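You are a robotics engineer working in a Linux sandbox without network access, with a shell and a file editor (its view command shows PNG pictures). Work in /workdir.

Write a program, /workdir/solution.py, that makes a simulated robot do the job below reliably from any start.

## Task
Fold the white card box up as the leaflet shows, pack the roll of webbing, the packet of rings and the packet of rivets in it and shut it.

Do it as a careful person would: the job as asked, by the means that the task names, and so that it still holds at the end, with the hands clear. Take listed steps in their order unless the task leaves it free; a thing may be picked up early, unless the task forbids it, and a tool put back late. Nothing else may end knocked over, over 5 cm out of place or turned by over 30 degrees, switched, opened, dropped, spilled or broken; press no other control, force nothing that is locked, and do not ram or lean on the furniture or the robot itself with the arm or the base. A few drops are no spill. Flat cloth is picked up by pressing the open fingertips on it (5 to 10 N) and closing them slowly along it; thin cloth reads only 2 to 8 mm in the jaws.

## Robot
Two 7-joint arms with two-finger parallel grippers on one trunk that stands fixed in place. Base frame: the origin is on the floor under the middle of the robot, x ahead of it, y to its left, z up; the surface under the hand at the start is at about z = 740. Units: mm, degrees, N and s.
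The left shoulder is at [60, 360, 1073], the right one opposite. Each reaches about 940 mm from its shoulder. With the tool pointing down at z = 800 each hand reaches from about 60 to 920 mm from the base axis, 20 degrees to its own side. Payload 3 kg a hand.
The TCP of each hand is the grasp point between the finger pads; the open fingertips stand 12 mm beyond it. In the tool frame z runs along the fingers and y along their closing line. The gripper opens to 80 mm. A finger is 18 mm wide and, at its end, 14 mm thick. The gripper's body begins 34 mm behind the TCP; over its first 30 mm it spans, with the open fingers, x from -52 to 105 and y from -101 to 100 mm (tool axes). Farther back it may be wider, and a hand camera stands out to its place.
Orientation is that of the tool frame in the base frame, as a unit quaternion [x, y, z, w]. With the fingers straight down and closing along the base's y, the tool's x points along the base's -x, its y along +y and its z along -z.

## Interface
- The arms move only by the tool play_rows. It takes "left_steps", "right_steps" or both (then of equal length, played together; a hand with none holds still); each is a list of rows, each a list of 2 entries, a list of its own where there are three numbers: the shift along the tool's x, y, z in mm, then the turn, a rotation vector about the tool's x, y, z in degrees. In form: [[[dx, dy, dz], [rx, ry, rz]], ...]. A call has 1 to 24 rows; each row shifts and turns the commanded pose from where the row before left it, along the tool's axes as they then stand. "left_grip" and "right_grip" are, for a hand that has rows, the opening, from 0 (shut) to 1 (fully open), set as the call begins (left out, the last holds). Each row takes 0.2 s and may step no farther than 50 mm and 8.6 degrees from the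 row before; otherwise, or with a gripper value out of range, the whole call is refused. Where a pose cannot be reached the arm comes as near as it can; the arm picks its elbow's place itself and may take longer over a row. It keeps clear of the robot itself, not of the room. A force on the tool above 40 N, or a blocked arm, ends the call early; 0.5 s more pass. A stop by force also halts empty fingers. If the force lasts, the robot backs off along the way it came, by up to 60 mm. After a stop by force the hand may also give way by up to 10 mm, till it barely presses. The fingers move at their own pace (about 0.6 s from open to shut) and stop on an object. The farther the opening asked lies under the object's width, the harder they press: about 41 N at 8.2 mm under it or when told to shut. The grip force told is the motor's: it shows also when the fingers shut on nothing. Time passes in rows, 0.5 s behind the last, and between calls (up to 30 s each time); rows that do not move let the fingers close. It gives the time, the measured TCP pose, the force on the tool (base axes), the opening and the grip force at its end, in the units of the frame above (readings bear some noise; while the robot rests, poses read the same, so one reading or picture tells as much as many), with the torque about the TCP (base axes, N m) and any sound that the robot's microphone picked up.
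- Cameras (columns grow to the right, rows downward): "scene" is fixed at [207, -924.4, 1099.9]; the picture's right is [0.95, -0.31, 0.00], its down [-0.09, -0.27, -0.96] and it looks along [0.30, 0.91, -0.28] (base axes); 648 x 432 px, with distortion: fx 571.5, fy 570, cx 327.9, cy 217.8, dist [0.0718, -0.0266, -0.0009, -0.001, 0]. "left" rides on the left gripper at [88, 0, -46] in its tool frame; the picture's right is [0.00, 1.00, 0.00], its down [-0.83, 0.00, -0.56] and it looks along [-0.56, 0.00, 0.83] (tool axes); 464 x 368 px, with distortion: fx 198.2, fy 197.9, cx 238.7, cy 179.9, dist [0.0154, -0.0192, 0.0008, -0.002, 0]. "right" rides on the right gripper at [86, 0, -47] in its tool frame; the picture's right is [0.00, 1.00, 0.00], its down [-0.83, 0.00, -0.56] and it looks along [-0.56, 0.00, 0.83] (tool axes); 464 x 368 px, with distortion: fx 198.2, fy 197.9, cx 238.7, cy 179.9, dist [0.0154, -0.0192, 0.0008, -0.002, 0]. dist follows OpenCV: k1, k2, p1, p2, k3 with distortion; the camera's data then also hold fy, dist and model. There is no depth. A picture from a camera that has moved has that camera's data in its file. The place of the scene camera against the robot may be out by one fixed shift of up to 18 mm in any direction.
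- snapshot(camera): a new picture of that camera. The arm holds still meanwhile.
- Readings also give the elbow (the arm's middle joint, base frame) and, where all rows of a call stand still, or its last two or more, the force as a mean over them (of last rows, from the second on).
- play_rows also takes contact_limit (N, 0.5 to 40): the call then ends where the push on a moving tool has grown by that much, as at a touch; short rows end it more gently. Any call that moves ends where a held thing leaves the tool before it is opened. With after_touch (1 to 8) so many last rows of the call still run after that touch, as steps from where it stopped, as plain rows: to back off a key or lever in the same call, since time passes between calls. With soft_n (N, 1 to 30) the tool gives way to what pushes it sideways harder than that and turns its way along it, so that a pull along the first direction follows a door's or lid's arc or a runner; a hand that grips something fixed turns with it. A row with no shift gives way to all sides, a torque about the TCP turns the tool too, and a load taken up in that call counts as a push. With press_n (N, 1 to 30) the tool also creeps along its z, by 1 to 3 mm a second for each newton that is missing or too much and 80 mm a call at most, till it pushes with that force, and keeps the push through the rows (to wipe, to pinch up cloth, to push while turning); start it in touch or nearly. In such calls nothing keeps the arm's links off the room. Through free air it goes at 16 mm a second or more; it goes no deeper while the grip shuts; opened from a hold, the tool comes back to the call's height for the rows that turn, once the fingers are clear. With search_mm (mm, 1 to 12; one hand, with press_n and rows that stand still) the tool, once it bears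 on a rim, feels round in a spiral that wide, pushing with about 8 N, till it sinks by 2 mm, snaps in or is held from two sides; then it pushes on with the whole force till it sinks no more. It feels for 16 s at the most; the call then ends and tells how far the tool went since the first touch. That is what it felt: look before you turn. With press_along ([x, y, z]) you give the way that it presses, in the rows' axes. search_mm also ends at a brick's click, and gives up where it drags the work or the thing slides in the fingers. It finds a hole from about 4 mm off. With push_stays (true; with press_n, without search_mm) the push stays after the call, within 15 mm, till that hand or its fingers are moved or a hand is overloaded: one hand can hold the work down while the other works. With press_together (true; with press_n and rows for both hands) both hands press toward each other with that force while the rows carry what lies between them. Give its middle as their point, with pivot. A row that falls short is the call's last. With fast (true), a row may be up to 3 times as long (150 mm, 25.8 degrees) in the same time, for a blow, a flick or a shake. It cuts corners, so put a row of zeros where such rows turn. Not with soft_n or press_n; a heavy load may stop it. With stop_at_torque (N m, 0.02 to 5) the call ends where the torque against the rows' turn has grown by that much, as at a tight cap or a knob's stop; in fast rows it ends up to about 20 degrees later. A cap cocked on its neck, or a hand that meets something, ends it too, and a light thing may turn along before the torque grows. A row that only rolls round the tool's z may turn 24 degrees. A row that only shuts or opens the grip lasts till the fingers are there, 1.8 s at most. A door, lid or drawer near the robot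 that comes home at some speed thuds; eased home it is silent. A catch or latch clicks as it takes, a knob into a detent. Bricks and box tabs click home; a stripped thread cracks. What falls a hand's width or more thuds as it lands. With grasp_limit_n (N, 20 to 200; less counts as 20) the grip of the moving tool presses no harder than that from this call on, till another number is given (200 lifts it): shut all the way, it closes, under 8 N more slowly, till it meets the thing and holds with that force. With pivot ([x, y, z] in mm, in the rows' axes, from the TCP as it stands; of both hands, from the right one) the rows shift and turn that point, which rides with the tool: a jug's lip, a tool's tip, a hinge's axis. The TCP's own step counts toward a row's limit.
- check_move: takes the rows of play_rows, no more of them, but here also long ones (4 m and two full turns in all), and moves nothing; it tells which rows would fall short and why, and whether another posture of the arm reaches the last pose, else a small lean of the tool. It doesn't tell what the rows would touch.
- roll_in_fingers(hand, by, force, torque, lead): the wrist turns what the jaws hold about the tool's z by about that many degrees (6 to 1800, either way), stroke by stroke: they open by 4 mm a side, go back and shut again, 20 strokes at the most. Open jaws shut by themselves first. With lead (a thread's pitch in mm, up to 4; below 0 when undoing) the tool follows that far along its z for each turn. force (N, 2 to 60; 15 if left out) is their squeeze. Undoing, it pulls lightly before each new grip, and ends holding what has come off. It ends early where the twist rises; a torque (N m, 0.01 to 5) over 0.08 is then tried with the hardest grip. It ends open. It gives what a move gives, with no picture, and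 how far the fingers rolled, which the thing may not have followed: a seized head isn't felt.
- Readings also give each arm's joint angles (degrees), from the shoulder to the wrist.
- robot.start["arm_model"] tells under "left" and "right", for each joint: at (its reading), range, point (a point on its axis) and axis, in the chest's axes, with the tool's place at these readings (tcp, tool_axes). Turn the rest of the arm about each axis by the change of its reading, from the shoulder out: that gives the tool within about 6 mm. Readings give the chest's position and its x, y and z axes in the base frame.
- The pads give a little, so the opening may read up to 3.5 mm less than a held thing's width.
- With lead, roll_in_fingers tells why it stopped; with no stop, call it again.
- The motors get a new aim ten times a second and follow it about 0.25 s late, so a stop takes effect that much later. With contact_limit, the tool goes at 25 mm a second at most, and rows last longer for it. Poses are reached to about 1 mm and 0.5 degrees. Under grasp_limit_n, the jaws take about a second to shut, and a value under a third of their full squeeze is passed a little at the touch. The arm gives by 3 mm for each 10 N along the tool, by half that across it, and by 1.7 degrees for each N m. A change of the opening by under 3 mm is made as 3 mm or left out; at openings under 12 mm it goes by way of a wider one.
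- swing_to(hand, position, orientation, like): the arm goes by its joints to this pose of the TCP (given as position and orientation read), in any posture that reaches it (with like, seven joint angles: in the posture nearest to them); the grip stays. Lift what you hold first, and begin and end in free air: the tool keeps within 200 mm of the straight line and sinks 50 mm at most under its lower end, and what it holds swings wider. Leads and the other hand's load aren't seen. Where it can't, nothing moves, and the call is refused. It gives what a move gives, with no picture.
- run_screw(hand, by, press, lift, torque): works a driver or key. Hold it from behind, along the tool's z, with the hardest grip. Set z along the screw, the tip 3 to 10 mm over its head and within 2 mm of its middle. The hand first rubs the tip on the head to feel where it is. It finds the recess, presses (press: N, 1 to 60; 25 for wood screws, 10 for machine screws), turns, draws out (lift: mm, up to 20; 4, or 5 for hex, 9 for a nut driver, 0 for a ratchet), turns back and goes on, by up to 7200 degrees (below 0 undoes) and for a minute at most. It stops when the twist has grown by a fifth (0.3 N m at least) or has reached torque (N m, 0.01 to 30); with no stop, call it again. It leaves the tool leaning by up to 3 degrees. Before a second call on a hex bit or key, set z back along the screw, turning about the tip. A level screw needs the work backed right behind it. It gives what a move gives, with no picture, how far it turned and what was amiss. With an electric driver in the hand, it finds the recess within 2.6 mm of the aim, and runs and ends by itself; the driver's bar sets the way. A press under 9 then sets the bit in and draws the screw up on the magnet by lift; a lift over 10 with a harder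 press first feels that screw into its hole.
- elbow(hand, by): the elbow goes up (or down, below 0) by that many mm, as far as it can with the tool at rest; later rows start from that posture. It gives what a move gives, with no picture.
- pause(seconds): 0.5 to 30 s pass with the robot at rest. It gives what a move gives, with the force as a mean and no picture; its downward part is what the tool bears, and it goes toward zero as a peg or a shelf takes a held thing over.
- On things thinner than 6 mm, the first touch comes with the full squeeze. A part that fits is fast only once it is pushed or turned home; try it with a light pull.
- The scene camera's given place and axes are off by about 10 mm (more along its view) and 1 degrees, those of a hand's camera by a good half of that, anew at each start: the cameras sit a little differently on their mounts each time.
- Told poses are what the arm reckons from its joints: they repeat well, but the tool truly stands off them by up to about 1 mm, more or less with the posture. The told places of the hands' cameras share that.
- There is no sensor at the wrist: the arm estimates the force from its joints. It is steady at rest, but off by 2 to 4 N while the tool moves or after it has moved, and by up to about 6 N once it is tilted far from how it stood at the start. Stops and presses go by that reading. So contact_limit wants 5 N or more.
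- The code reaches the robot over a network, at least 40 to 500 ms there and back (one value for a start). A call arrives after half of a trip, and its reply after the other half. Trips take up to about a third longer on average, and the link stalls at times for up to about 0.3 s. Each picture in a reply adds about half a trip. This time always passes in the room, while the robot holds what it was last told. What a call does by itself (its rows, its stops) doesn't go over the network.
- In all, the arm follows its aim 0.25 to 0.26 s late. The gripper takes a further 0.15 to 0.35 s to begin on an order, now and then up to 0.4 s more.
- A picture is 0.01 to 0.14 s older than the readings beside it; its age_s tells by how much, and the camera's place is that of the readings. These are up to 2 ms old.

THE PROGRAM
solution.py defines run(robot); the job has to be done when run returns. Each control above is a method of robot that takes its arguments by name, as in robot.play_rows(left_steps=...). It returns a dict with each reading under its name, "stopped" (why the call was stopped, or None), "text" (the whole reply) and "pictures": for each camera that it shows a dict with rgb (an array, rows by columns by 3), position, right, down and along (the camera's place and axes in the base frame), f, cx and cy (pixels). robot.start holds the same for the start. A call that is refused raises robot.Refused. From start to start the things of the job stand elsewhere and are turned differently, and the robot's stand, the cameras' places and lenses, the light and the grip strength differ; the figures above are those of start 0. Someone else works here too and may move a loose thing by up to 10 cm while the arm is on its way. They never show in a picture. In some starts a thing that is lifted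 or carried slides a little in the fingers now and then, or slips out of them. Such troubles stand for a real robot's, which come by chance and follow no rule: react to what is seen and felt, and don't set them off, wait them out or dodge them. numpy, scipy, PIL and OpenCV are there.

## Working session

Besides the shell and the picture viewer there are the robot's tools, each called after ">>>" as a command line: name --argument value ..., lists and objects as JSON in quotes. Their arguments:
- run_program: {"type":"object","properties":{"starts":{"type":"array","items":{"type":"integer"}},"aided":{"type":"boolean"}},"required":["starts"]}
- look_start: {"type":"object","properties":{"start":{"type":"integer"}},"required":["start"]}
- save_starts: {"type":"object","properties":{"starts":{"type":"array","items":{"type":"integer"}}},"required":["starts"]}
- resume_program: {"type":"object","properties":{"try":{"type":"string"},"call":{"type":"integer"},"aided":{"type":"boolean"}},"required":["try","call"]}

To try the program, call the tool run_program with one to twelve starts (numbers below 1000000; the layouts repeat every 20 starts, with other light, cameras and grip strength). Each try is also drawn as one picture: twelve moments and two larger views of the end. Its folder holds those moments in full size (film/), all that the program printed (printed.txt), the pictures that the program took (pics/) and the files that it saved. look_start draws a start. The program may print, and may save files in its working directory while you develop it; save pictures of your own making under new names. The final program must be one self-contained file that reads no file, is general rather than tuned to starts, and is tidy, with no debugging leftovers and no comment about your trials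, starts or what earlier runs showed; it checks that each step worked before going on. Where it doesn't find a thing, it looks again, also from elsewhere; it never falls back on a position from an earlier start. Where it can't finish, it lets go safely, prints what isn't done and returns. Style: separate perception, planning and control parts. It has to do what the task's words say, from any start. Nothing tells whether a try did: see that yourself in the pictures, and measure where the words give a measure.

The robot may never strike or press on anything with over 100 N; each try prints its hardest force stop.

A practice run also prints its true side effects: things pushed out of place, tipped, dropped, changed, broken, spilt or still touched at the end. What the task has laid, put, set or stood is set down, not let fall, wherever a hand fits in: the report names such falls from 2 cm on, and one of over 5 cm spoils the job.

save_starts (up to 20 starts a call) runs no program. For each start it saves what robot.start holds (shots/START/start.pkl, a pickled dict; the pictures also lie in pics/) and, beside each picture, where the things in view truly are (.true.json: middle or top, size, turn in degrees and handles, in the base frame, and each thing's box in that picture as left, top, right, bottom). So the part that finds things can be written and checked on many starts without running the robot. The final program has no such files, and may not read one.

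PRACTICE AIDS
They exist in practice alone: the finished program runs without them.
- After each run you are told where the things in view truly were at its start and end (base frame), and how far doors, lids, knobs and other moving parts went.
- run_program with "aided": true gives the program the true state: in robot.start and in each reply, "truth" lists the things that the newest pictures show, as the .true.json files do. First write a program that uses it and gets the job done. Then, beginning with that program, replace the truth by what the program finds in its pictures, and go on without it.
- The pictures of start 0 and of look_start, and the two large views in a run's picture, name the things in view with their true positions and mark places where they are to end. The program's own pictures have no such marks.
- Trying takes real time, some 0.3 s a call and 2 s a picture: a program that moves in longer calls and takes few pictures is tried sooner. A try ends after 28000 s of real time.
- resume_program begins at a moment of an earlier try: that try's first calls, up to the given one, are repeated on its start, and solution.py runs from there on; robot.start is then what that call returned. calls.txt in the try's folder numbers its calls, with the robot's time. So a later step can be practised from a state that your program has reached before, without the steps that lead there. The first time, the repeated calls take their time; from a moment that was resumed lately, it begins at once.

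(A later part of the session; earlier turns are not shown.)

View /workdir/runs/108_start104/film.png

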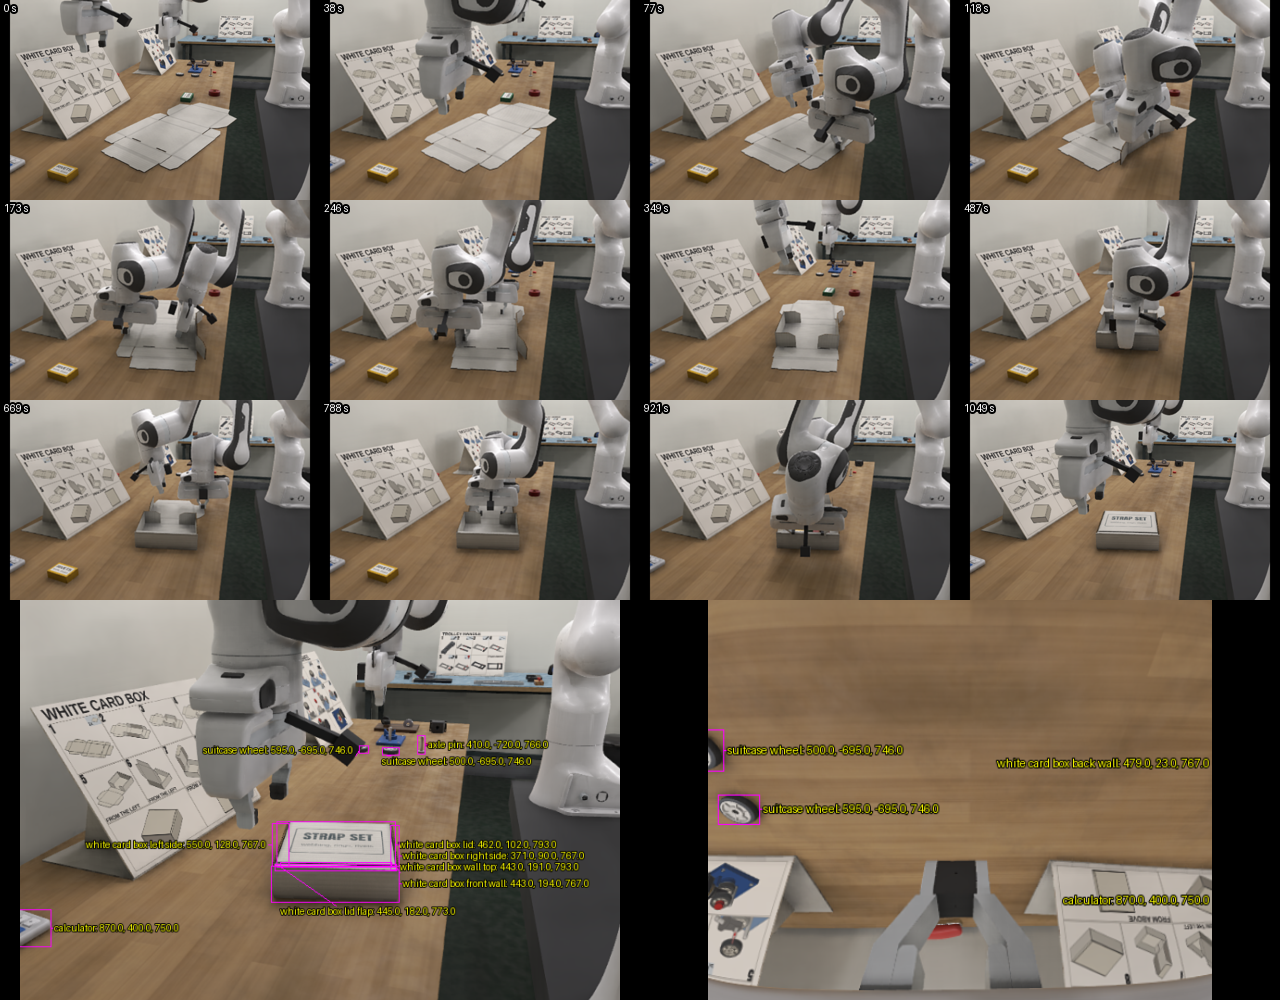

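```bash
cd /workdir; cat src/f_job.py
```

```text
# ======================================================================================
# The job
# ======================================================================================

def succeeds(what, action):
    try:
        action()
    except Trouble as trouble:
        print(f"{what}: {trouble}")
        return False
    return True


class Job:
    def __init__(self, robot):
        self.rig = Rig(robot)
        self.box = None
        self.site = None
        self.stations = {}
        self.doubted = None
        self.is_shut = False
        self.places = {}
        self.packed = set()

    def persist(self, what, done, act, recover, tries=4):
        """Act, draw back and look, till the looks tell that it is done."""
        for _ in range(tries):
            if done():
                return
            if not succeeds(what, act) or not done():
                if not any(succeeds(what, recover) for _ in range(3)):
                    break
        if not done():
            raise GiveUp(f"no success in {what}")

    # ---- looking

    def survey_views(self, x):
        rig = self.rig
        goals = {hand: Frame().pose([x, 300 * outward(hand), 380], 180, (12, 0)) for hand in HANDS}
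        rig.play({hand: [at_height(rig.aim[hand], max(rig.aim[hand][2], 300)), goals[hand]] for hand in HANDS},
                 {hand: WIDE_OPEN for hand in HANDS})
        return [rig.look(hand) for hand in HANDS]

    def survey(self):
        """Find the blank, learn how the cameras sit from views all round it, and map the table."""
        rig = self.rig
        for hand in HANDS:
            rig.fix_aim(hand)
            rig.mounts[hand][:] = 0
        views = []
        for x in SURVEY_XS:
            views += self.survey_views(x)
            box = find_box(views) if len(views) > 2 else None
            if box:
                break
        else:
            raise Trouble("the flat box is not to be seen")
        if abs(box.frame.yaw) > 90:
            rig.mirror_frame()
            for view in views:
                view.mirror()
            box = Box(Frame(box.frame.x, -box.frame.y, wrap(180 - box.frame.yaw)))

        middle = np.clip(box.frame.to_work([0, 70]), [400, -120], [600, 120])
        for hand in HANDS:
            rig.move(other(hand), [Frame().pose([450, -460 * outward(hand), 330], 180)])
            for turn in (90, 0) if hand == LEFT else (270, 360):
                ahead = np.array([cos(turn), sin(turn)]) * (0 if turn % 180 == 0 else 50)
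                rig.move(hand, [view_pose(middle + ahead, turn, 290)])
                views.append(rig.look(hand))
            rig.move(hand, [Frame().pose([450, 460 * outward(hand), 330], 180)])
        box, agreed = fit_box(views, box, mounts=list(rig.mounts.values()), reaches=(12, 7, 3, 2))
        if agreed < 0.6:
            raise Trouble("the pictures of the flat box disagree")
        self.box = box
        self.note_goods(views)
        self.site = Site(views, box, list(self.places.values()))
        self.stations = choose_stations(self.site)

    def find_work(self):
        self.persist("finding the flat box", lambda: self.site is not None, self.survey, lambda: None, tries=3)

    def note_goods(self, views):
        for goods in GOODS:
            seen = [s for s in (find_goods(view, goods) for view in views) if s]
            if seen:
                self.places[goods] = min(seen, key=lambda s: s.misfit)

    def search(self, goods):
        """Look into the box and over the table for a thing whose place is not known."""
        if goods not in self.places:
            self.note_goods([self.view_from_above(0, CLOSE_VIEW_HEIGHT)])
        for x in SURVEY_XS:
            if goods not in self.places:
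                self.stand_back()
                self.note_goods(self.survey_views(x))
        if goods not in self.places:
            raise Trouble(f"the {goods.name} is not to be seen")

    def rest(self, hand):
        rig = self.rig
        if hand in rig.inexact or not np.allclose(rig.aim[hand], rest_pose(hand)):
            try:
                rig.lift_off(hand)
                rig.travel(hand, rest_pose(hand))
            except Stopped as stop:
                if "robot's body" in str(stop):
                    rig.unfold(hand)
                raise
            rig.straighten(hand)

    def stand_back(self):
        for hand in sorted(HANDS, key=lambda hand: -self.rig.aim[hand][0]):
            self.rest(hand)

    def withdraw(self):
        """Leave with the hands clear of the work."""
        if self.stations:
            any(succeeds("drawing the hands back", self.stand_back) for _ in range(3))

    def view_from_above(self, y, height=VIEW_HEIGHT):
        rig, frame = self.rig, self.box.frame
        place = frame.to_work([-10, y])
        hand = LEFT if place[1] > 0 else RIGHT
        self.stand_back()
        rig.travel(hand, view_pose(np.minimum(place, [620, 1e3]), 180 + frame.yaw, height), height=height)
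        return rig.look(hand)

    def inspect(self, y=0.0, unknowns=()):
        """See where the box lies and how the given creases stand; if need be from elsewhere."""
        for shift, height in ((0, VIEW_HEIGHT), (110, VIEW_HEIGHT + 70), (-110, VIEW_HEIGHT + 70)):
            view = self.view_from_above(y + shift, height)
            box = track_box(view, self.box, unknowns)
            if box:
                self.box = box
                return self.note_goods([view])
        raise Trouble("the box is not to be seen")

    def inspect_crease(self, crease, guesses):
        """Seen from its hinge's side, a panel raised a little looks like a flat one: then look from beyond its edge."""
        self.inspect(np.clip(crease.hinge.y, -20, 230), [guesses])
        if sum(map(self.box.angle, guesses[0].keys() & {crease.name, *FRONT_CREASES})) < 45:
            x, y = self.box.frame.carry(crease.hinge).to_work([crease.depth + 80, 0])
            self.stand_back()
            pose = view_pose([np.clip(x, 230, 760), y], turn_for(crease.hand, 0 if x > 560 else 180), VIEW_HEIGHT)
            self.rig.travel(crease.hand, pose, height=VIEW_HEIGHT)
            self.box = track_box(self.rig.look(crease.hand), self.box, [guesses]) or self.box
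            note('second look', {k: round(self.box.angle(k)) for k in guesses[0]})

    def confirm_box(self, hand):
        """Make sure that nobody has moved the box.  A doubt that the next look from above does not bear out is dropped."""
        frame, doubted, self.doubted = self.box.frame, self.doubted, None
        if doubted is None or frame.distance(doubted) > 4:
            seen, agreed = fit_box([self.rig.look(hand)], self.box, reaches=(6, 3))
            note('approach', round(agreed, 2), seen.frame.origin - frame.origin, round(seen.frame.yaw - frame.yaw, 1))
            if agreed < (0.2 if self.rig.holds_something(hand) else 0.35) or frame.distance(seen.frame) > 5:
                self.doubted = frame
                raise Trouble("the box seems to have moved")

    def approach(self, hand, pose, gap):
        self.stand_back()
        self.rig.travel(hand, at_height(pose, TRAVEL_HEIGHT), gap)
        self.confirm_box(hand)

    def hold(self, hand, prop):
        self.approach(hand, prop.over(self.box.frame, 0), prop.gap)
        self.rig.bear_down(hand, prop, self.box.frame)

    # ---- the goods

    def obstacles(self, goods):
        """What stands up from the table beside this thing."""
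        raised = [corners for corners in self.box.slabs().values() if corners[..., 2].max() > 10]
        return raised + [sighting.corners() for neighbour, sighting in self.places.items() if neighbour is not goods]

    def pick(self, goods):
        """Look closely, take the thing across its width and make sure of it.  Gives the hand and the sighting."""
        rig = self.rig
        self.search(goods)
        sighting = self.places.pop(goods)
        self.packed.discard(goods)
        hand = hand_for(sighting.frame)
        self.rest(other(hand))
        for _ in range(3):
            turn, opening = plan_grasp(self.site, hand, sighting, self.obstacles(goods))
            rig.travel(hand, Frame().pose(np.r_[sighting.frame.origin[:2], TRAVEL_HEIGHT], turn), WIDE_OPEN)
            before, sighting = sighting, find_goods(rig.look(hand), goods)
            if sighting is None:
                raise Trouble(f"the {goods.name} is no longer there")
            if sighting.frame.distance(before.frame) < 15:
                break
        if not sighting.goods.round:
            turn += wrap(sighting.frame.yaw - turn, 180)
        floor = CARD if within_walls(self.box, sighting.frame.origin) else 0.0

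        def pose(z):
            return Frame().pose(np.r_[sighting.frame.origin[:2], floor + z], turn)

        rig.move(hand, [pose(TRAVEL_HEIGHT - 30)], opening)
        rig.move(hand, [pose(max(WALL_TOP if floor else 0, sighting.goods.height) + 12)])
        tilt = abs(attitude(uncramped(hand, pose(0)))[2, 1])
        if rig.touch(hand, [pose(max(grasp_height(sighting.goods), 3 + tilt * (opening / 2 + FINGER_THICKNESS)))], 12):
            raise Trouble(f"the fingers came down on something beside the {goods.name}")
        rig.grip(hand, 0, rows=6)
        note('picked', goods.name, rig.gap(hand), sighting.goods.width, sighting.frame, round(sighting.misfit, 1))
        if abs(rig.gap(hand) + 1 - sighting.goods.width) > 5:
            rig.grip(hand, opening)
            raise Trouble(f"the fingers missed the {goods.name}")
        return hand, sighting

    def let_go(self, hand, goods):
        """Open the fingers.  The roll's soft rim may cling to one, so the hand rises a little and looks."""
        rig, pose, width = self.rig, self.rig.aim[hand], self.rig.gap(hand)
        if not goods.round:
            return rig.grip(hand, width + 11)
        for turn in (15, -15, 30, -30):
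            rig.grip(hand, WIDE_OPEN)
            before = rig.look(hand)
            rig.move(hand, [shifted(pose, [0, 0, 16])], mm=8)
            if not rides_along(goods, before, rig.look(hand)):
                return
            rig.move(hand, [pose, pose + [0, 0, 0, turn, 0, 0]], mm=4)
            rig.grip(hand, width + 2)
        raise GiveUp(f"the {goods.name} clings to a finger")

    def set_down(self, hand, goods, goal):
        """Lower the thing till it bears, wherever it now sits in the fingers, and let go."""
        self.rig.move(hand, [shifted(goal, [0, 0, 13])], mm=15)
        self.rig.touch(hand, [shifted(goal, [0, 0, -1.5])], 7)
        self.let_go(hand, goods)

    def transfer(self, goods, choose_goal, before_lowering=None):
        """Carry a thing to a pose.  If that goes wrong while it is still held, it is put back."""
        rig = self.rig
        hand, sighting = self.pick(goods)
        start, goal = rig.aim[hand], choose_goal(hand, sighting)
        if within_walls(self.box, start) and within_walls(self.box, goal) and abs(goal[3] - start[3]) < 25:
            way = [shifted(pose, [0, 0, 26]) for pose in (start, goal)]
        else:
            way = plan_carry(self.site, start, goal, self.obstacles(goods), sighting.goods.radius)
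        try:
            rig.move(hand, way, mm=20)
            if abs(rig.gap(hand) + 1 - sighting.goods.width) > 5:
                raise Trouble(f"the {goods.name} has slipped out")
            if before_lowering:
                before_lowering(hand)
            self.set_down(hand, goods, goal)
        except Trouble:
            if rig.holds_something(hand):
                rig.travel(hand, shifted(start, [0, 0, 20]))
                self.set_down(hand, goods, start)
            raise
        rig.lift_off(hand)
        self.note_goods([rig.look(hand)])

    def park(self, goods, ground):
        def spot(hand, sighting):
            place = choose_parking(self.site, sighting, ground, self.obstacles(goods))
            return Frame().pose(place + [0, 0, grasp_height(sighting.goods)], self.rig.aim[hand][3])

        self.transfer(goods, spot)

    def clear_ground(self, frames, more=()):
        ground = needed_ground(frames, self.stations.values()) + list(more)

        def aside(goods):
            sighting = self.places.get(goods)
            return goods in self.packed or (sighting is not None and not in_the_way(self.site, sighting, ground))

        def look_again(goods):
            self.stand_back()
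            self.search(goods)

        for goods in GOODS:
            self.persist(f"moving the {goods.name} aside", lambda: aside(goods),
                         lambda: self.park(goods, ground), lambda: look_again(goods))

    def is_packed(self, goods):
        """It has to lie well in the box, and to have been set down there rather than lost from the fingers."""
        return goods in self.packed and goods in self.places and well_packed(self.box, self.places[goods])

    def pack(self, goods):
        def berth(hand, sighting):
            return self.box.frame.pose(goods.berth.origin + [0, 0, CARD + grasp_height(sighting.goods)], 180)

        def put_in():
            self.transfer(goods, berth, self.confirm_box)
            self.packed.add(goods)

        self.persist(f"packing the {goods.name}", lambda: self.is_packed(goods), put_in, self.inspect, tries=8)

    def check_packing(self):
        """A last look into the box before the lid hides what is in it."""
        self.places.clear()
        for goods in GOODS:
            self.search(goods)
            self.pack(goods)

    # ---- the blank

    def push(self, goal):
        rig, push = self.rig, Push(self.box.frame, goal)
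        self.clear_ground(push.places(), [push.fingers()])
        self.approach(push.hand, push.pose(-10, 0), WIDE_OPEN)
        rig.travel(push.hand, push.pose(-10, 6))
        z = rig.skim(push.hand, lambda height: push.pose(-10, height), 0.0, 1.4)
        self.box = Box(push.places()[-1])
        rig.move(push.hand, [push.pose(np.linalg.norm(push.shift), z)], mm=6)
        rig.move(push.hand, [push.pose(np.linalg.norm(push.shift) - 5, z + 8)])

    def draw_in_blank(self):
        goal = choose_first_place(self.site, self.box.frame)
        note('first place', goal)
        self.persist("pushing the flat box within reach", lambda: self.box.frame.distance(goal) < 18,
                     lambda: self.push(goal), lambda: self.inspect(60), tries=6)
        self.clear_ground([self.box.frame])

    def slide(self, place):
        """Take the box by its near side wall and slide it to a place."""
        rig = self.rig
        frames = plan_slide(self.site, self.box.frame, place)
        self.clear_ground(frames)
        hand = hand_for(Frame(y=frames[0].y + frames[-1].y))
        grips = [wall_grip(hand, frame) for frame in frames]
        self.approach(hand, grips[0], 44)
        rig.travel(hand, grips[0])
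        with rig.pinching(hand, "side wall", 20, 44):
            self.box = replace(self.box, frame=place)
            rig.move(hand, [shifted(grip, [0, 0, 1.5]) for grip in grips] + grips[-1:], mm=8, degrees=2)

    def settle(self, place):
        def placed():
            frame = self.box.frame
            return frame.distance(place) < 15 and abs(frame.yaw - place.yaw) < 4

        self.persist("sliding the box into place", placed, lambda: self.slide(place), self.inspect)
        self.clear_ground([self.box.frame])

    # ---- folding

    def take_stand(self, crease, pose, gap):
        """One hand holds the card, the other comes to a pose; the one that the other's forearm passes over goes first."""
        if crease.holder.elbow_drop:
            self.approach(crease.hand, pose, gap)
            self.rig.travel(crease.hand, pose, gap)
            self.rig.bear_down(other(crease.hand), crease.holder, self.box.frame)
        else:
            self.hold(other(crease.hand), crease.holder)
            self.rig.travel(crease.hand, pose, gap)

    def bite(self, crease, angle):
        """Feel for the flat panel's top and edge, and lift it by that edge.  Gives its hinge as felt."""
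        rig, hand, depth = self.rig, crease.hand, crease.depth
        above = 8 + depth * sin(max(angle, 0))
        hinge = self.box.frame.carry(crease.hinge)

        def pose(reach, z):
            return bite_pose(crease, hinge, reach, z)

        self.take_stand(crease, pose(depth - 18, above), 0)
        rig.work(hand, [pose(depth - 18, 0.3)], mm=2)
        hinge = replace(hinge, z=rig.lowest_tip(hand) - CARD + 0.2)
        if abs(hinge.z) > 2.2:
            raise Trouble(f"the {crease.name} does not lie where it was seen")
        rig.move(hand, [pose(depth - 18, above), pose(depth + 4, above), pose(depth + 4, 2.4)], mm=10)
        z = rig.skim(hand, lambda height: pose(depth + 3, height), hinge.z, 0.9)
        rig.work(hand, [pose(depth - BITE, (z + 0.8) / 2)], mm=1.5)
        resisted = (rig.lag(hand) @ hinge.axes)[0]
        note(f'bite {crease.name} dz {hinge.z:.2f} z {z:.1f} then {rig.lowest_tip(hand) - hinge.z:.1f} resisted {resisted:.1f}')
        if not 1.5 < resisted < BITE + 3:
            raise Trouble(f"the fingers did not meet the edge of the {crease.name}")
        hinge = hinge.carry(Frame(resisted - BITE + BITE_GIVE))
        arc, away = plan_bite(crease, hinge)
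        rig.move(hand, arc)
        left = rig.lag(hand) @ hinge.axes @ [cos(crease.bite_to), 0, sin(crease.bite_to)]
        note(f'   left {left:.1f}')
        rig.work(hand, away, mm=10)
        if left < 1.5:
            raise Trouble(f"the {crease.name} slipped off the finger")
        return hinge

    def stroke(self, crease, peak):
        rig, hand, angle = self.rig, crease.hand, self.box.angle(crease.name)
        hinge = self.bite(crease, angle) if angle < BITE_BELOW else self.box.frame.carry(crease.hinge)
        way_in, over, way_out = plan_stroke(crease, hinge, angle, peak)
        if angle >= BITE_BELOW:
            self.take_stand(crease, way_in[0], 0)
        rig.move(hand, way_in)
        rig.work(hand, over)
        peek('peak')
        rig.wait(crease.dwell)
        rig.work(hand, way_out)

    def fold(self, crease):
        name, least = crease.name, crease.least
        peaks = []

        def act():
            angle = self.box.angle(name)
            peak = min(peaks[-1] + least + 2 - angle, 172) if peaks and angle > least - 15 else crease.peak
            self.stroke(crease, peak)
            peaks.append(peak)

        ears = family([name])[1:]
        guesses = [{name: a, **{ear: min(0, 150 - 2 * a) for ear in ears}} for a in range(0, 104, 3)]
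        self.persist(f"folding the {name}", lambda: self.box.angle(name) >= least, act,
                     lambda: self.inspect_crease(crease, guesses))

    def fold_first_side(self):
        self.fold(first_crease(self.box.frame))

    def sweep_ear(self, sign, end):
        rig, hand = self.rig, EAR_HAND[end]
        self.hold(other(hand), EAR_HOLDER[end])
        way_in, sweep = plan_ear(self.box.frame, sign, end)
        rig.travel(hand, way_in[0], WIDE_OPEN)
        rig.move(hand, way_in[1:])
        rig.work(hand, sweep, mm=25)

    def fold_ear(self, sign, end):
        name = ear_name(sign, end)
        unknowns = [[{part(sign, "side"): a} for a in range(66, 94, 3)], [{name: a} for a in range(-32, 112, 4)]]
        self.persist(f"turning the {name} in", lambda: self.box.angle(name) >= EAR_REST,
                     lambda: self.sweep_ear(sign, end), lambda: self.inspect(0, unknowns))

    def pinch_walls(self, roll):
        """With the palm lightly on the rim, bring the tabs over their slots by the lightest pinch that does it."""
        rig = self.rig
        for pinch in (8, 7, 6, 5):
            rig.work(RIGHT, [rig.aim[RIGHT]] * 3, 15)
            rig.work(RIGHT, [roll.astride(0)], mm=4)
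            rig.work(RIGHT, [roll.astride(2), *[roll.astride(4)] * 8], pinch)
            fine(f'pinch {pinch}')
            roll.centre(rig.lag(RIGHT))
            if rig.gap(RIGHT) < DOUBLE_WALL + 0.2:
                break
        return pinch

    def press_rim(self, roll, pinch):
        """The palm presses the tabs home.  The pads that guide the walls also brake them, so the jaws ease and shut by turns."""
        rig, depth = self.rig, 9.0
        rig.work(RIGHT, [roll.astride(depth)], mm=1)
        for force in (24, 27, 29, 31):
            while rig.load(RIGHT) < force and depth < 20 and not self.latched():
                depth += np.clip((force - rig.load(RIGHT)) / 2.8, 0.6, 2)
                rig.work(RIGHT, [roll.astride(depth)], mm=0.7)
            fine('latch pre')
            rig.work(RIGHT, [roll.astride(depth, 1.5)] * 6 + [roll.astride(depth + 1, 1.5)] * 6, pinch + 3.1)
            fine('latch open')
            if self.latched():
                break
            rig.work(RIGHT, [roll.astride(depth)] * 6, pinch)
            fine('latch shut')
        rig.work(RIGHT, [roll.astride(3)], mm=3)

    def latched(self):
        return self.rig.clicks >= 2

    def latch(self, roll, caught):
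        for pose, gap in roll.pinching(caught):
            self.rig.work(RIGHT, [(self.rig.aim[RIGHT] + pose) / 2, pose, pose], gap)
        fine('pinched')
        if not DOUBLE_WALL - 2 < self.rig.gap(RIGHT) < 2.5 * DOUBLE_WALL:
            raise Trouble("the walls are not between the fingers")
        for _ in range(3):
            self.press_rim(roll, self.pinch_walls(roll))
            if self.latched():
                return
        raise Trouble("the tabs do not click home")

    def front_stands(self):
        return self.box.angle("front wall") > 80 and self.box.angle("rim") > 35

    def follow(self, way, gap):
        """Come down beside the front wall, then work it."""
        self.rig.move(RIGHT, way[:1], gap)
        self.rig.move(RIGHT, way[1:2])
        self.rig.work(RIGHT, way[2:], mm=4)

    def raise_front(self, roll):
        """The front wall's crease is the stiffest: bend it first, holding the inner wall as a handle."""
        rig, start = self.rig, max(0.0, self.box.angle("front wall"))
        self.follow(roll.reaching(start), roll.GAP)
        fine('reached')
        with rig.pinching(RIGHT, "inner wall", 35, roll.GAP):
            fine('held')
            rig.work(RIGHT, roll.lifting(start, roll.LIFT))
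            fine('lifted')
            rig.wait(4)
            rig.work(RIGHT, roll.lifting(roll.LIFT, roll.RELEASE))
            fine('back')
        rig.move(RIGHT, [shifted(rig.aim[RIGHT], [0, 0, 55])], mm=12)
        fine('free')

    def roll_front(self):
        """Go on from however far the front wall and the inner wall are raised."""
        rig, raised = self.rig, sum(map(self.box.angle, FRONT_CREASES))
        caught = raised > 145 and not self.front_stands()
        if raised < BITE_BELOW:
            roll = FrontRoll(self.bite(INNER_WALL, raised))
        else:
            roll = FrontRoll(self.box.frame.carry(INNER_WALL.hinge))
            self.take_stand(INNER_WALL, roll.rolling()[0], roll.GAP)
        if self.front_stands():
            self.follow(roll.straddling(), roll.GAP)
        elif caught:
            self.follow(roll.catching(), WIDE_OPEN)
        else:
            if self.box.angle("front wall") < 28:
                self.raise_front(roll)
            self.follow(roll.rolling(), roll.GAP)
        fine('rolled')
        if not self.front_stands():
            rig.clicks = 0
        try:
            self.latch(roll, caught)
        finally:
            rig.work(RIGHT, [rig.aim[RIGHT]] * 5, WIDE_OPEN)

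    def fold_front(self):
        guesses = [dict(zip(FRONT_CREASES, angles)) for angles in FRONT_STATES]
        self.persist("locking the front wall", lambda: self.front_stands() and self.latched(),
                     self.roll_front, lambda: self.inspect_crease(INNER_WALL, guesses))
        self.box = self.box.bent({**guesses[-1], FAR_SIDE.name: 89, NEAR_SIDE.name: 89})

    def lid_angle(self):
        return sum(map(self.box.angle, LID_CREASES))

    def lift_lid(self):
        """Bend the back wall's crease by the flap, so that the lid stays up far enough to get behind it."""
        rig, way = self.rig, LidWay(self.box)
        start = max(0.0, way.slope)
        self.approach(LEFT, way.flap_grip(start), 44)
        rig.bear_down(RIGHT, RIM_HOLDER, self.box.frame)
        rig.travel(LEFT, way.flap_grip(start, 60))
        rig.move(LEFT, [way.flap_grip(start)], mm=10)
        with rig.pinching(LEFT, "flap", 20, 30):
            rig.move(LEFT, [way.flap_grip(angle) for angle in np.linspace(start, way.LIFT, 20)])
            peek('top')
            rig.wait(10)
            rig.move(LEFT, [way.flap_grip(angle) for angle in np.linspace(way.LIFT, 22, 11)])
        rig.move(LEFT, [way.flap_grip(22, 70)], mm=12)

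    def lay_lid_over(self, way):
        """One hand holds the box by its rim while the other brings the lid over; then it steers the flap in."""
        rig = self.rig
        rig.bear_down(RIGHT, RIM_HOLDER, self.box.frame)
        raising = way.raising()
        rig.travel(LEFT, raising[0], 0, LID_HEADROOM)
        rig.work(LEFT, raising[1:], mm=7)
        peek('raised')
        rig.work(RIGHT, [rig.let_up(RIGHT), way.tucking(-108)], mm=8)
        rig.work(LEFT, way.lowering(52, 72))
        peek('72')
        rig.work(RIGHT, [way.tucking(-71.5)], mm=4)
        peek('pushed')
        rig.work(LEFT, way.lowering(72, 78.5))
        peek('tucked')
        rig.move(RIGHT, [way.tucking(-125)], mm=10)

    def close_lid(self):
        rig, way = self.rig, LidWay(self.box)
        self.stand_back()
        try:
            if self.lid_angle() < 165:
                self.lay_lid_over(way)
            else:
                rig.travel(LEFT, way.pushing(90, 78.5, 89), 0)
            for pose in way.lowering(78.5, 93):
                rig.work(LEFT, [pose])
                if rig.lag(LEFT)[2] > 5:
                    raise Trouble("something keeps the lid from going down")
            peek('down')
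            rig.wait(20)
            rig.move(LEFT, [shifted(rig.aim[LEFT], [0, 0, 30])], mm=4)
        finally:
            rig.headroom = LID_HEADROOM

    def inspect_lid(self):
        self.inspect(60, [[dict(zip(LID_CREASES, angles)) for angles in LID_STATES]])

    def check_shut(self):
        """A lid that looks shut from high up is looked at again from close by."""
        shut = fit_shut(self.view_from_above(0), self.box)
        self.is_shut = bool(shut and fit_shut(self.view_from_above(0, CLOSE_VIEW_HEIGHT), shut))
        peek('lid seen')
        if not self.is_shut:
            self.inspect_lid()

    def shut(self):
        self.persist("lifting the lid", lambda: LidWay(self.box).slope > 8, self.lift_lid, self.inspect_lid)
        self.persist("shutting the lid", lambda: self.is_shut, self.close_lid, self.check_shut)
```

```bash
cd /workdir; cat dev/vw.py; for s in 100 104 107; do echo == $s; ls runs/108_start$s/pics/*.png | tail -12 | xargs -n1 basename | tr '\n' ' '; echo; done; tail -5 runs/108_start100/calls.txt; sed -n 500,530p runs/108_start100/calls.txt
```

```text
import sys,pickle,numpy as np
from PIL import Image
# usage: vw.py out scale cols file[:x0,y0,x1,y1] ...
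out,sc,cols=sys.argv[1],float(sys.argv[2]),int(sys.argv[3]); ims=[]
for a in sys.argv[4:]:
    f,*c=a.split(':')
    im=Image.fromarray(pickle.load(open(f,'rb'))[0]['rgb']) if f.endswith('.pkl') else Image.open(f).convert('RGB')
    if c: im=im.crop(tuple(map(int,c[0].split(','))))
    ims.append(im.resize((int(im.width*sc),int(im.height*sc)),Image.LANCZOS))
W=max(i.width for i in ims);H=max(i.height for i in ims)
G=Image.new('RGB',(W*cols,H*((len(ims)+cols-1)//cols)))
for k,i in enumerate(ims): G.paste(i,(k%cols*W,k//cols*H))
G.save('/workdir/view/'+out+'.png')
== 100
451_right.png 459_right.png 466_right.png 472_right.png 480_left.png 487_left.png 492_left.png 503_right.png 507_left.png 525_right.png 554_right.png 558_right.png 
== 104
462_right.png 470_right.png 477_right.png 482_right.png 487_left.png 494_left.png 499_left.png 509_left.png 513_right.png 531_left.png 561_left.png 565_left.png 
== 107
505_right.png 507_right.png 514_right.png 520_right.png 524_left.png 530_left.png 535_left.png 545_left.png 549_right.png 567_left.png 597_left.png 601_left.png 
500 1033.3 s swing_to
501 1036.3 s play_rows
502 1036.3 s snapshot
503 1039.7 s play_rows
504 1040.5 s swing_to
500 1033.3 s swing_to
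501 1036.3 s play_rows
502 1036.3 s snapshot
503 1039.7 s play_rows
504 1040.5 s swing_to
```

```bash
cd /workdir; L=""; E=""; for s in 100 101 102 103 104 105 106 107 108 109; do f=($(ls runs/108_start$s/pics/*.png)); n=${#f[@]}; L="$L ${f[$((n-5))]}"; E="$E ${f[$((n-1))]}"; done; echo $L; python dev/vw.py packed 0.8 4 $L; python dev/vw.py shut 0.8 4 $E
```

```text
runs/108_start100/pics/503_right.png runs/108_start101/pics/590_right.png runs/108_start102/pics/533_right.png runs/108_start103/pics/485_right.png runs/108_start104/pics/509_left.png runs/108_start105/pics/669_right.png runs/108_start106/pics/578_right.png runs/108_start107/pics/545_left.png runs/108_start108/pics/510_right.png runs/108_start109/pics/568_right.png
```

View /workdir/view/packed.png

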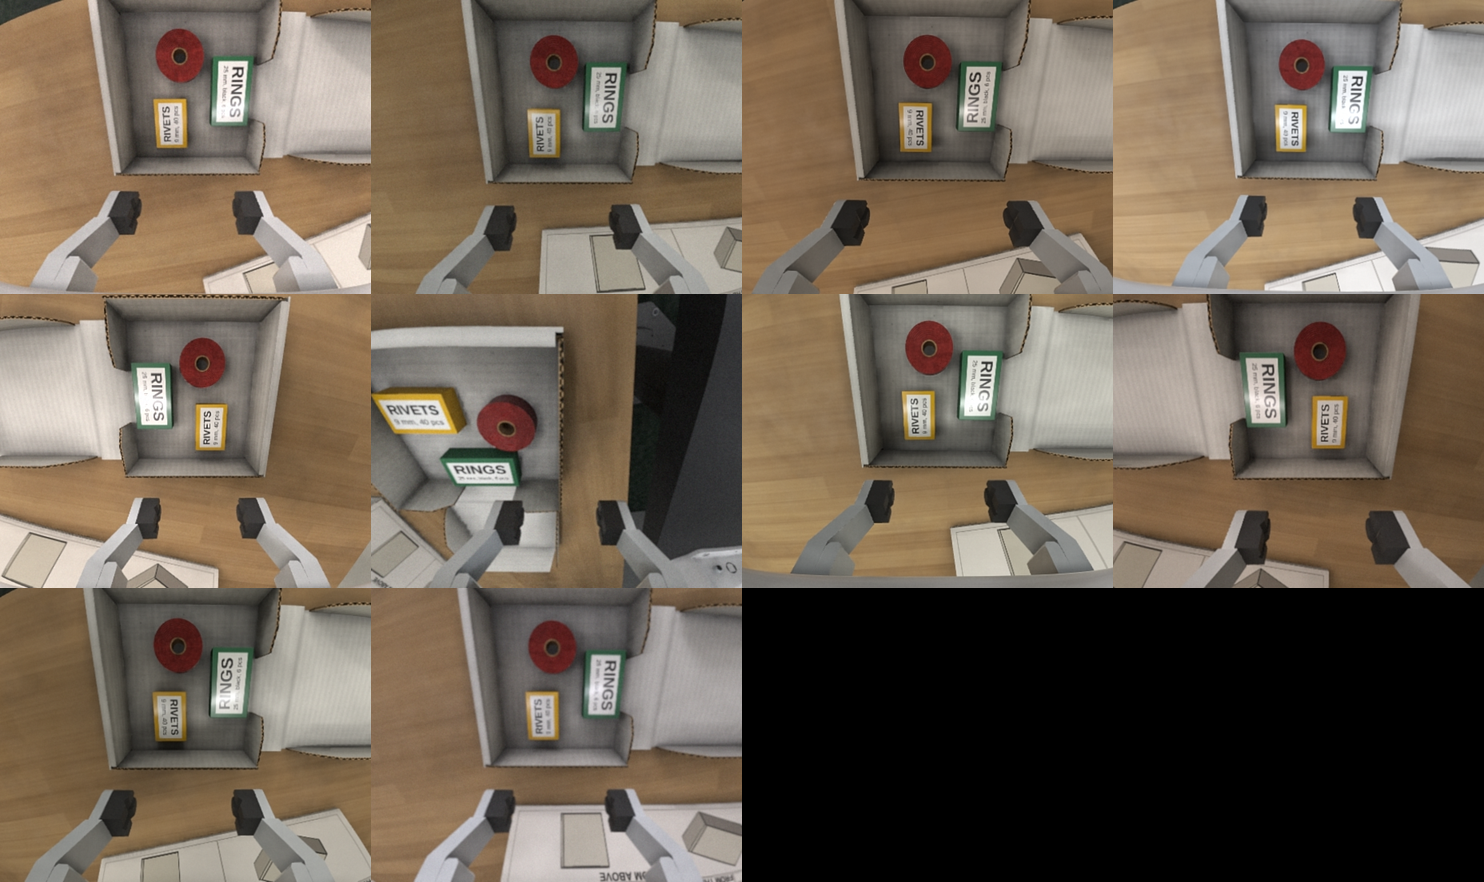

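View /workdir/view/shut.png

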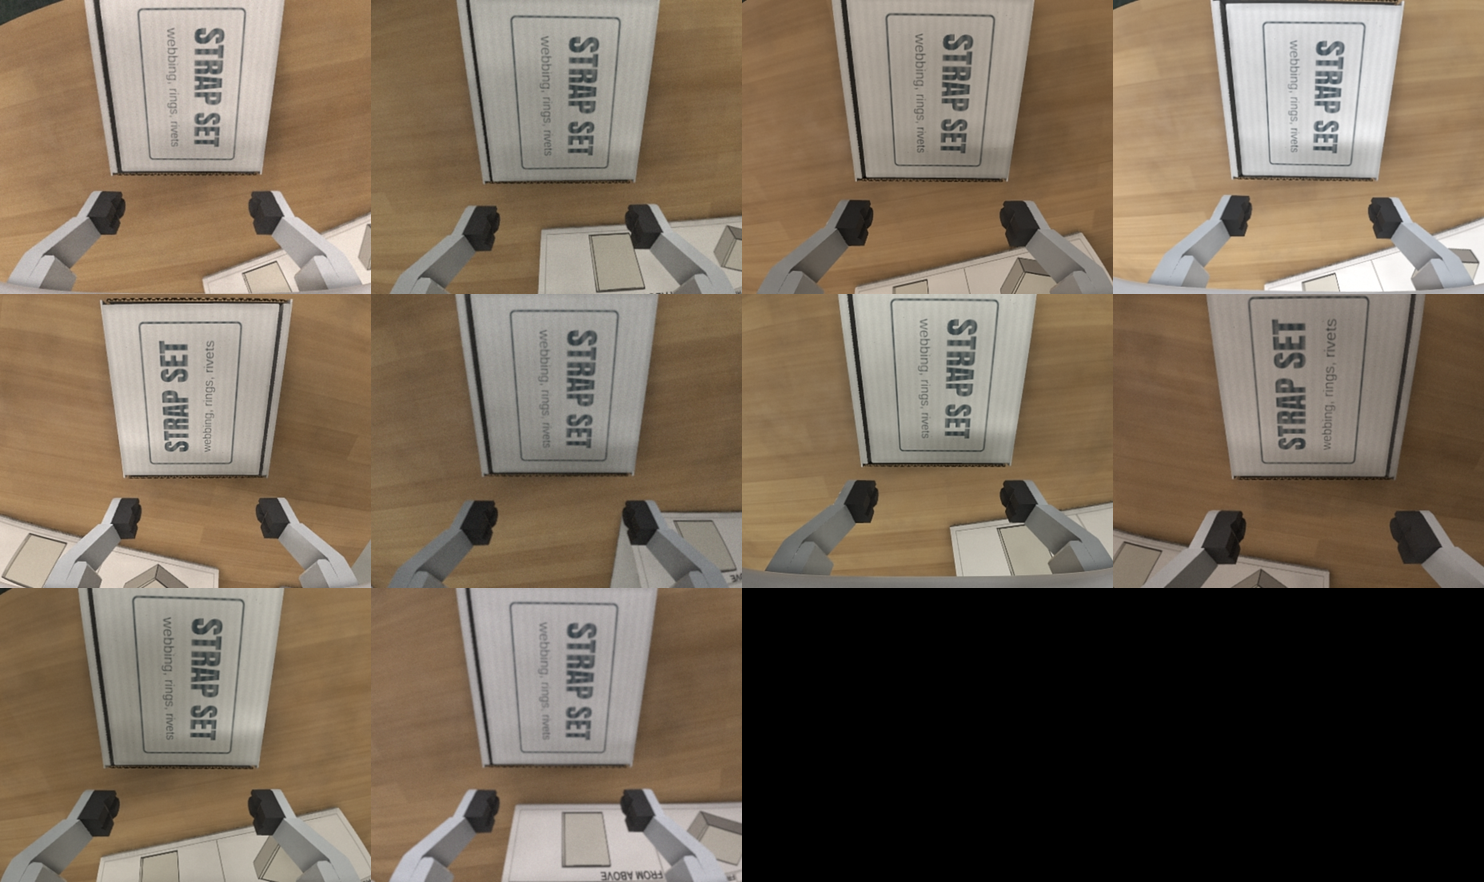

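```bash
cd /workdir; cat runs/108_start105/printed.txt; f=($(ls runs/108_start105/pics/*.png)); n=${#f[@]}; L=""; for k in $(seq 24 -1 1); do L="$L ${f[$((n-k))]}"; done; echo $L | xargs -n1 basename | tr '\n' ' '; python dev/vw.py s105 0.55 6 $L
```

```text
packing the packet of rivets: stopped in row 20 (left hand): the held thing left the tool; the commanded pose is now the measured one
packing the packet of rivets: the fingers came down on something beside the packet of rivets
packing the packet of rivets: the box seems to have moved
packing the packet of rivets: the box seems to have moved
The box is folded, packed and shut.
559_right.png 565_left.png 566_right.png 570_left.png 578_left.png 593_right.png 597_left.png 599_left.png 607_left.png 622_right.png 626_right.png 630_left.png 631_right.png 637_left.png 638_right.png 642_left.png 650_left.png 655_left.png 665_right.png 669_right.png 678_left.png 696_right.png 725_right.png 729_right.png 
```

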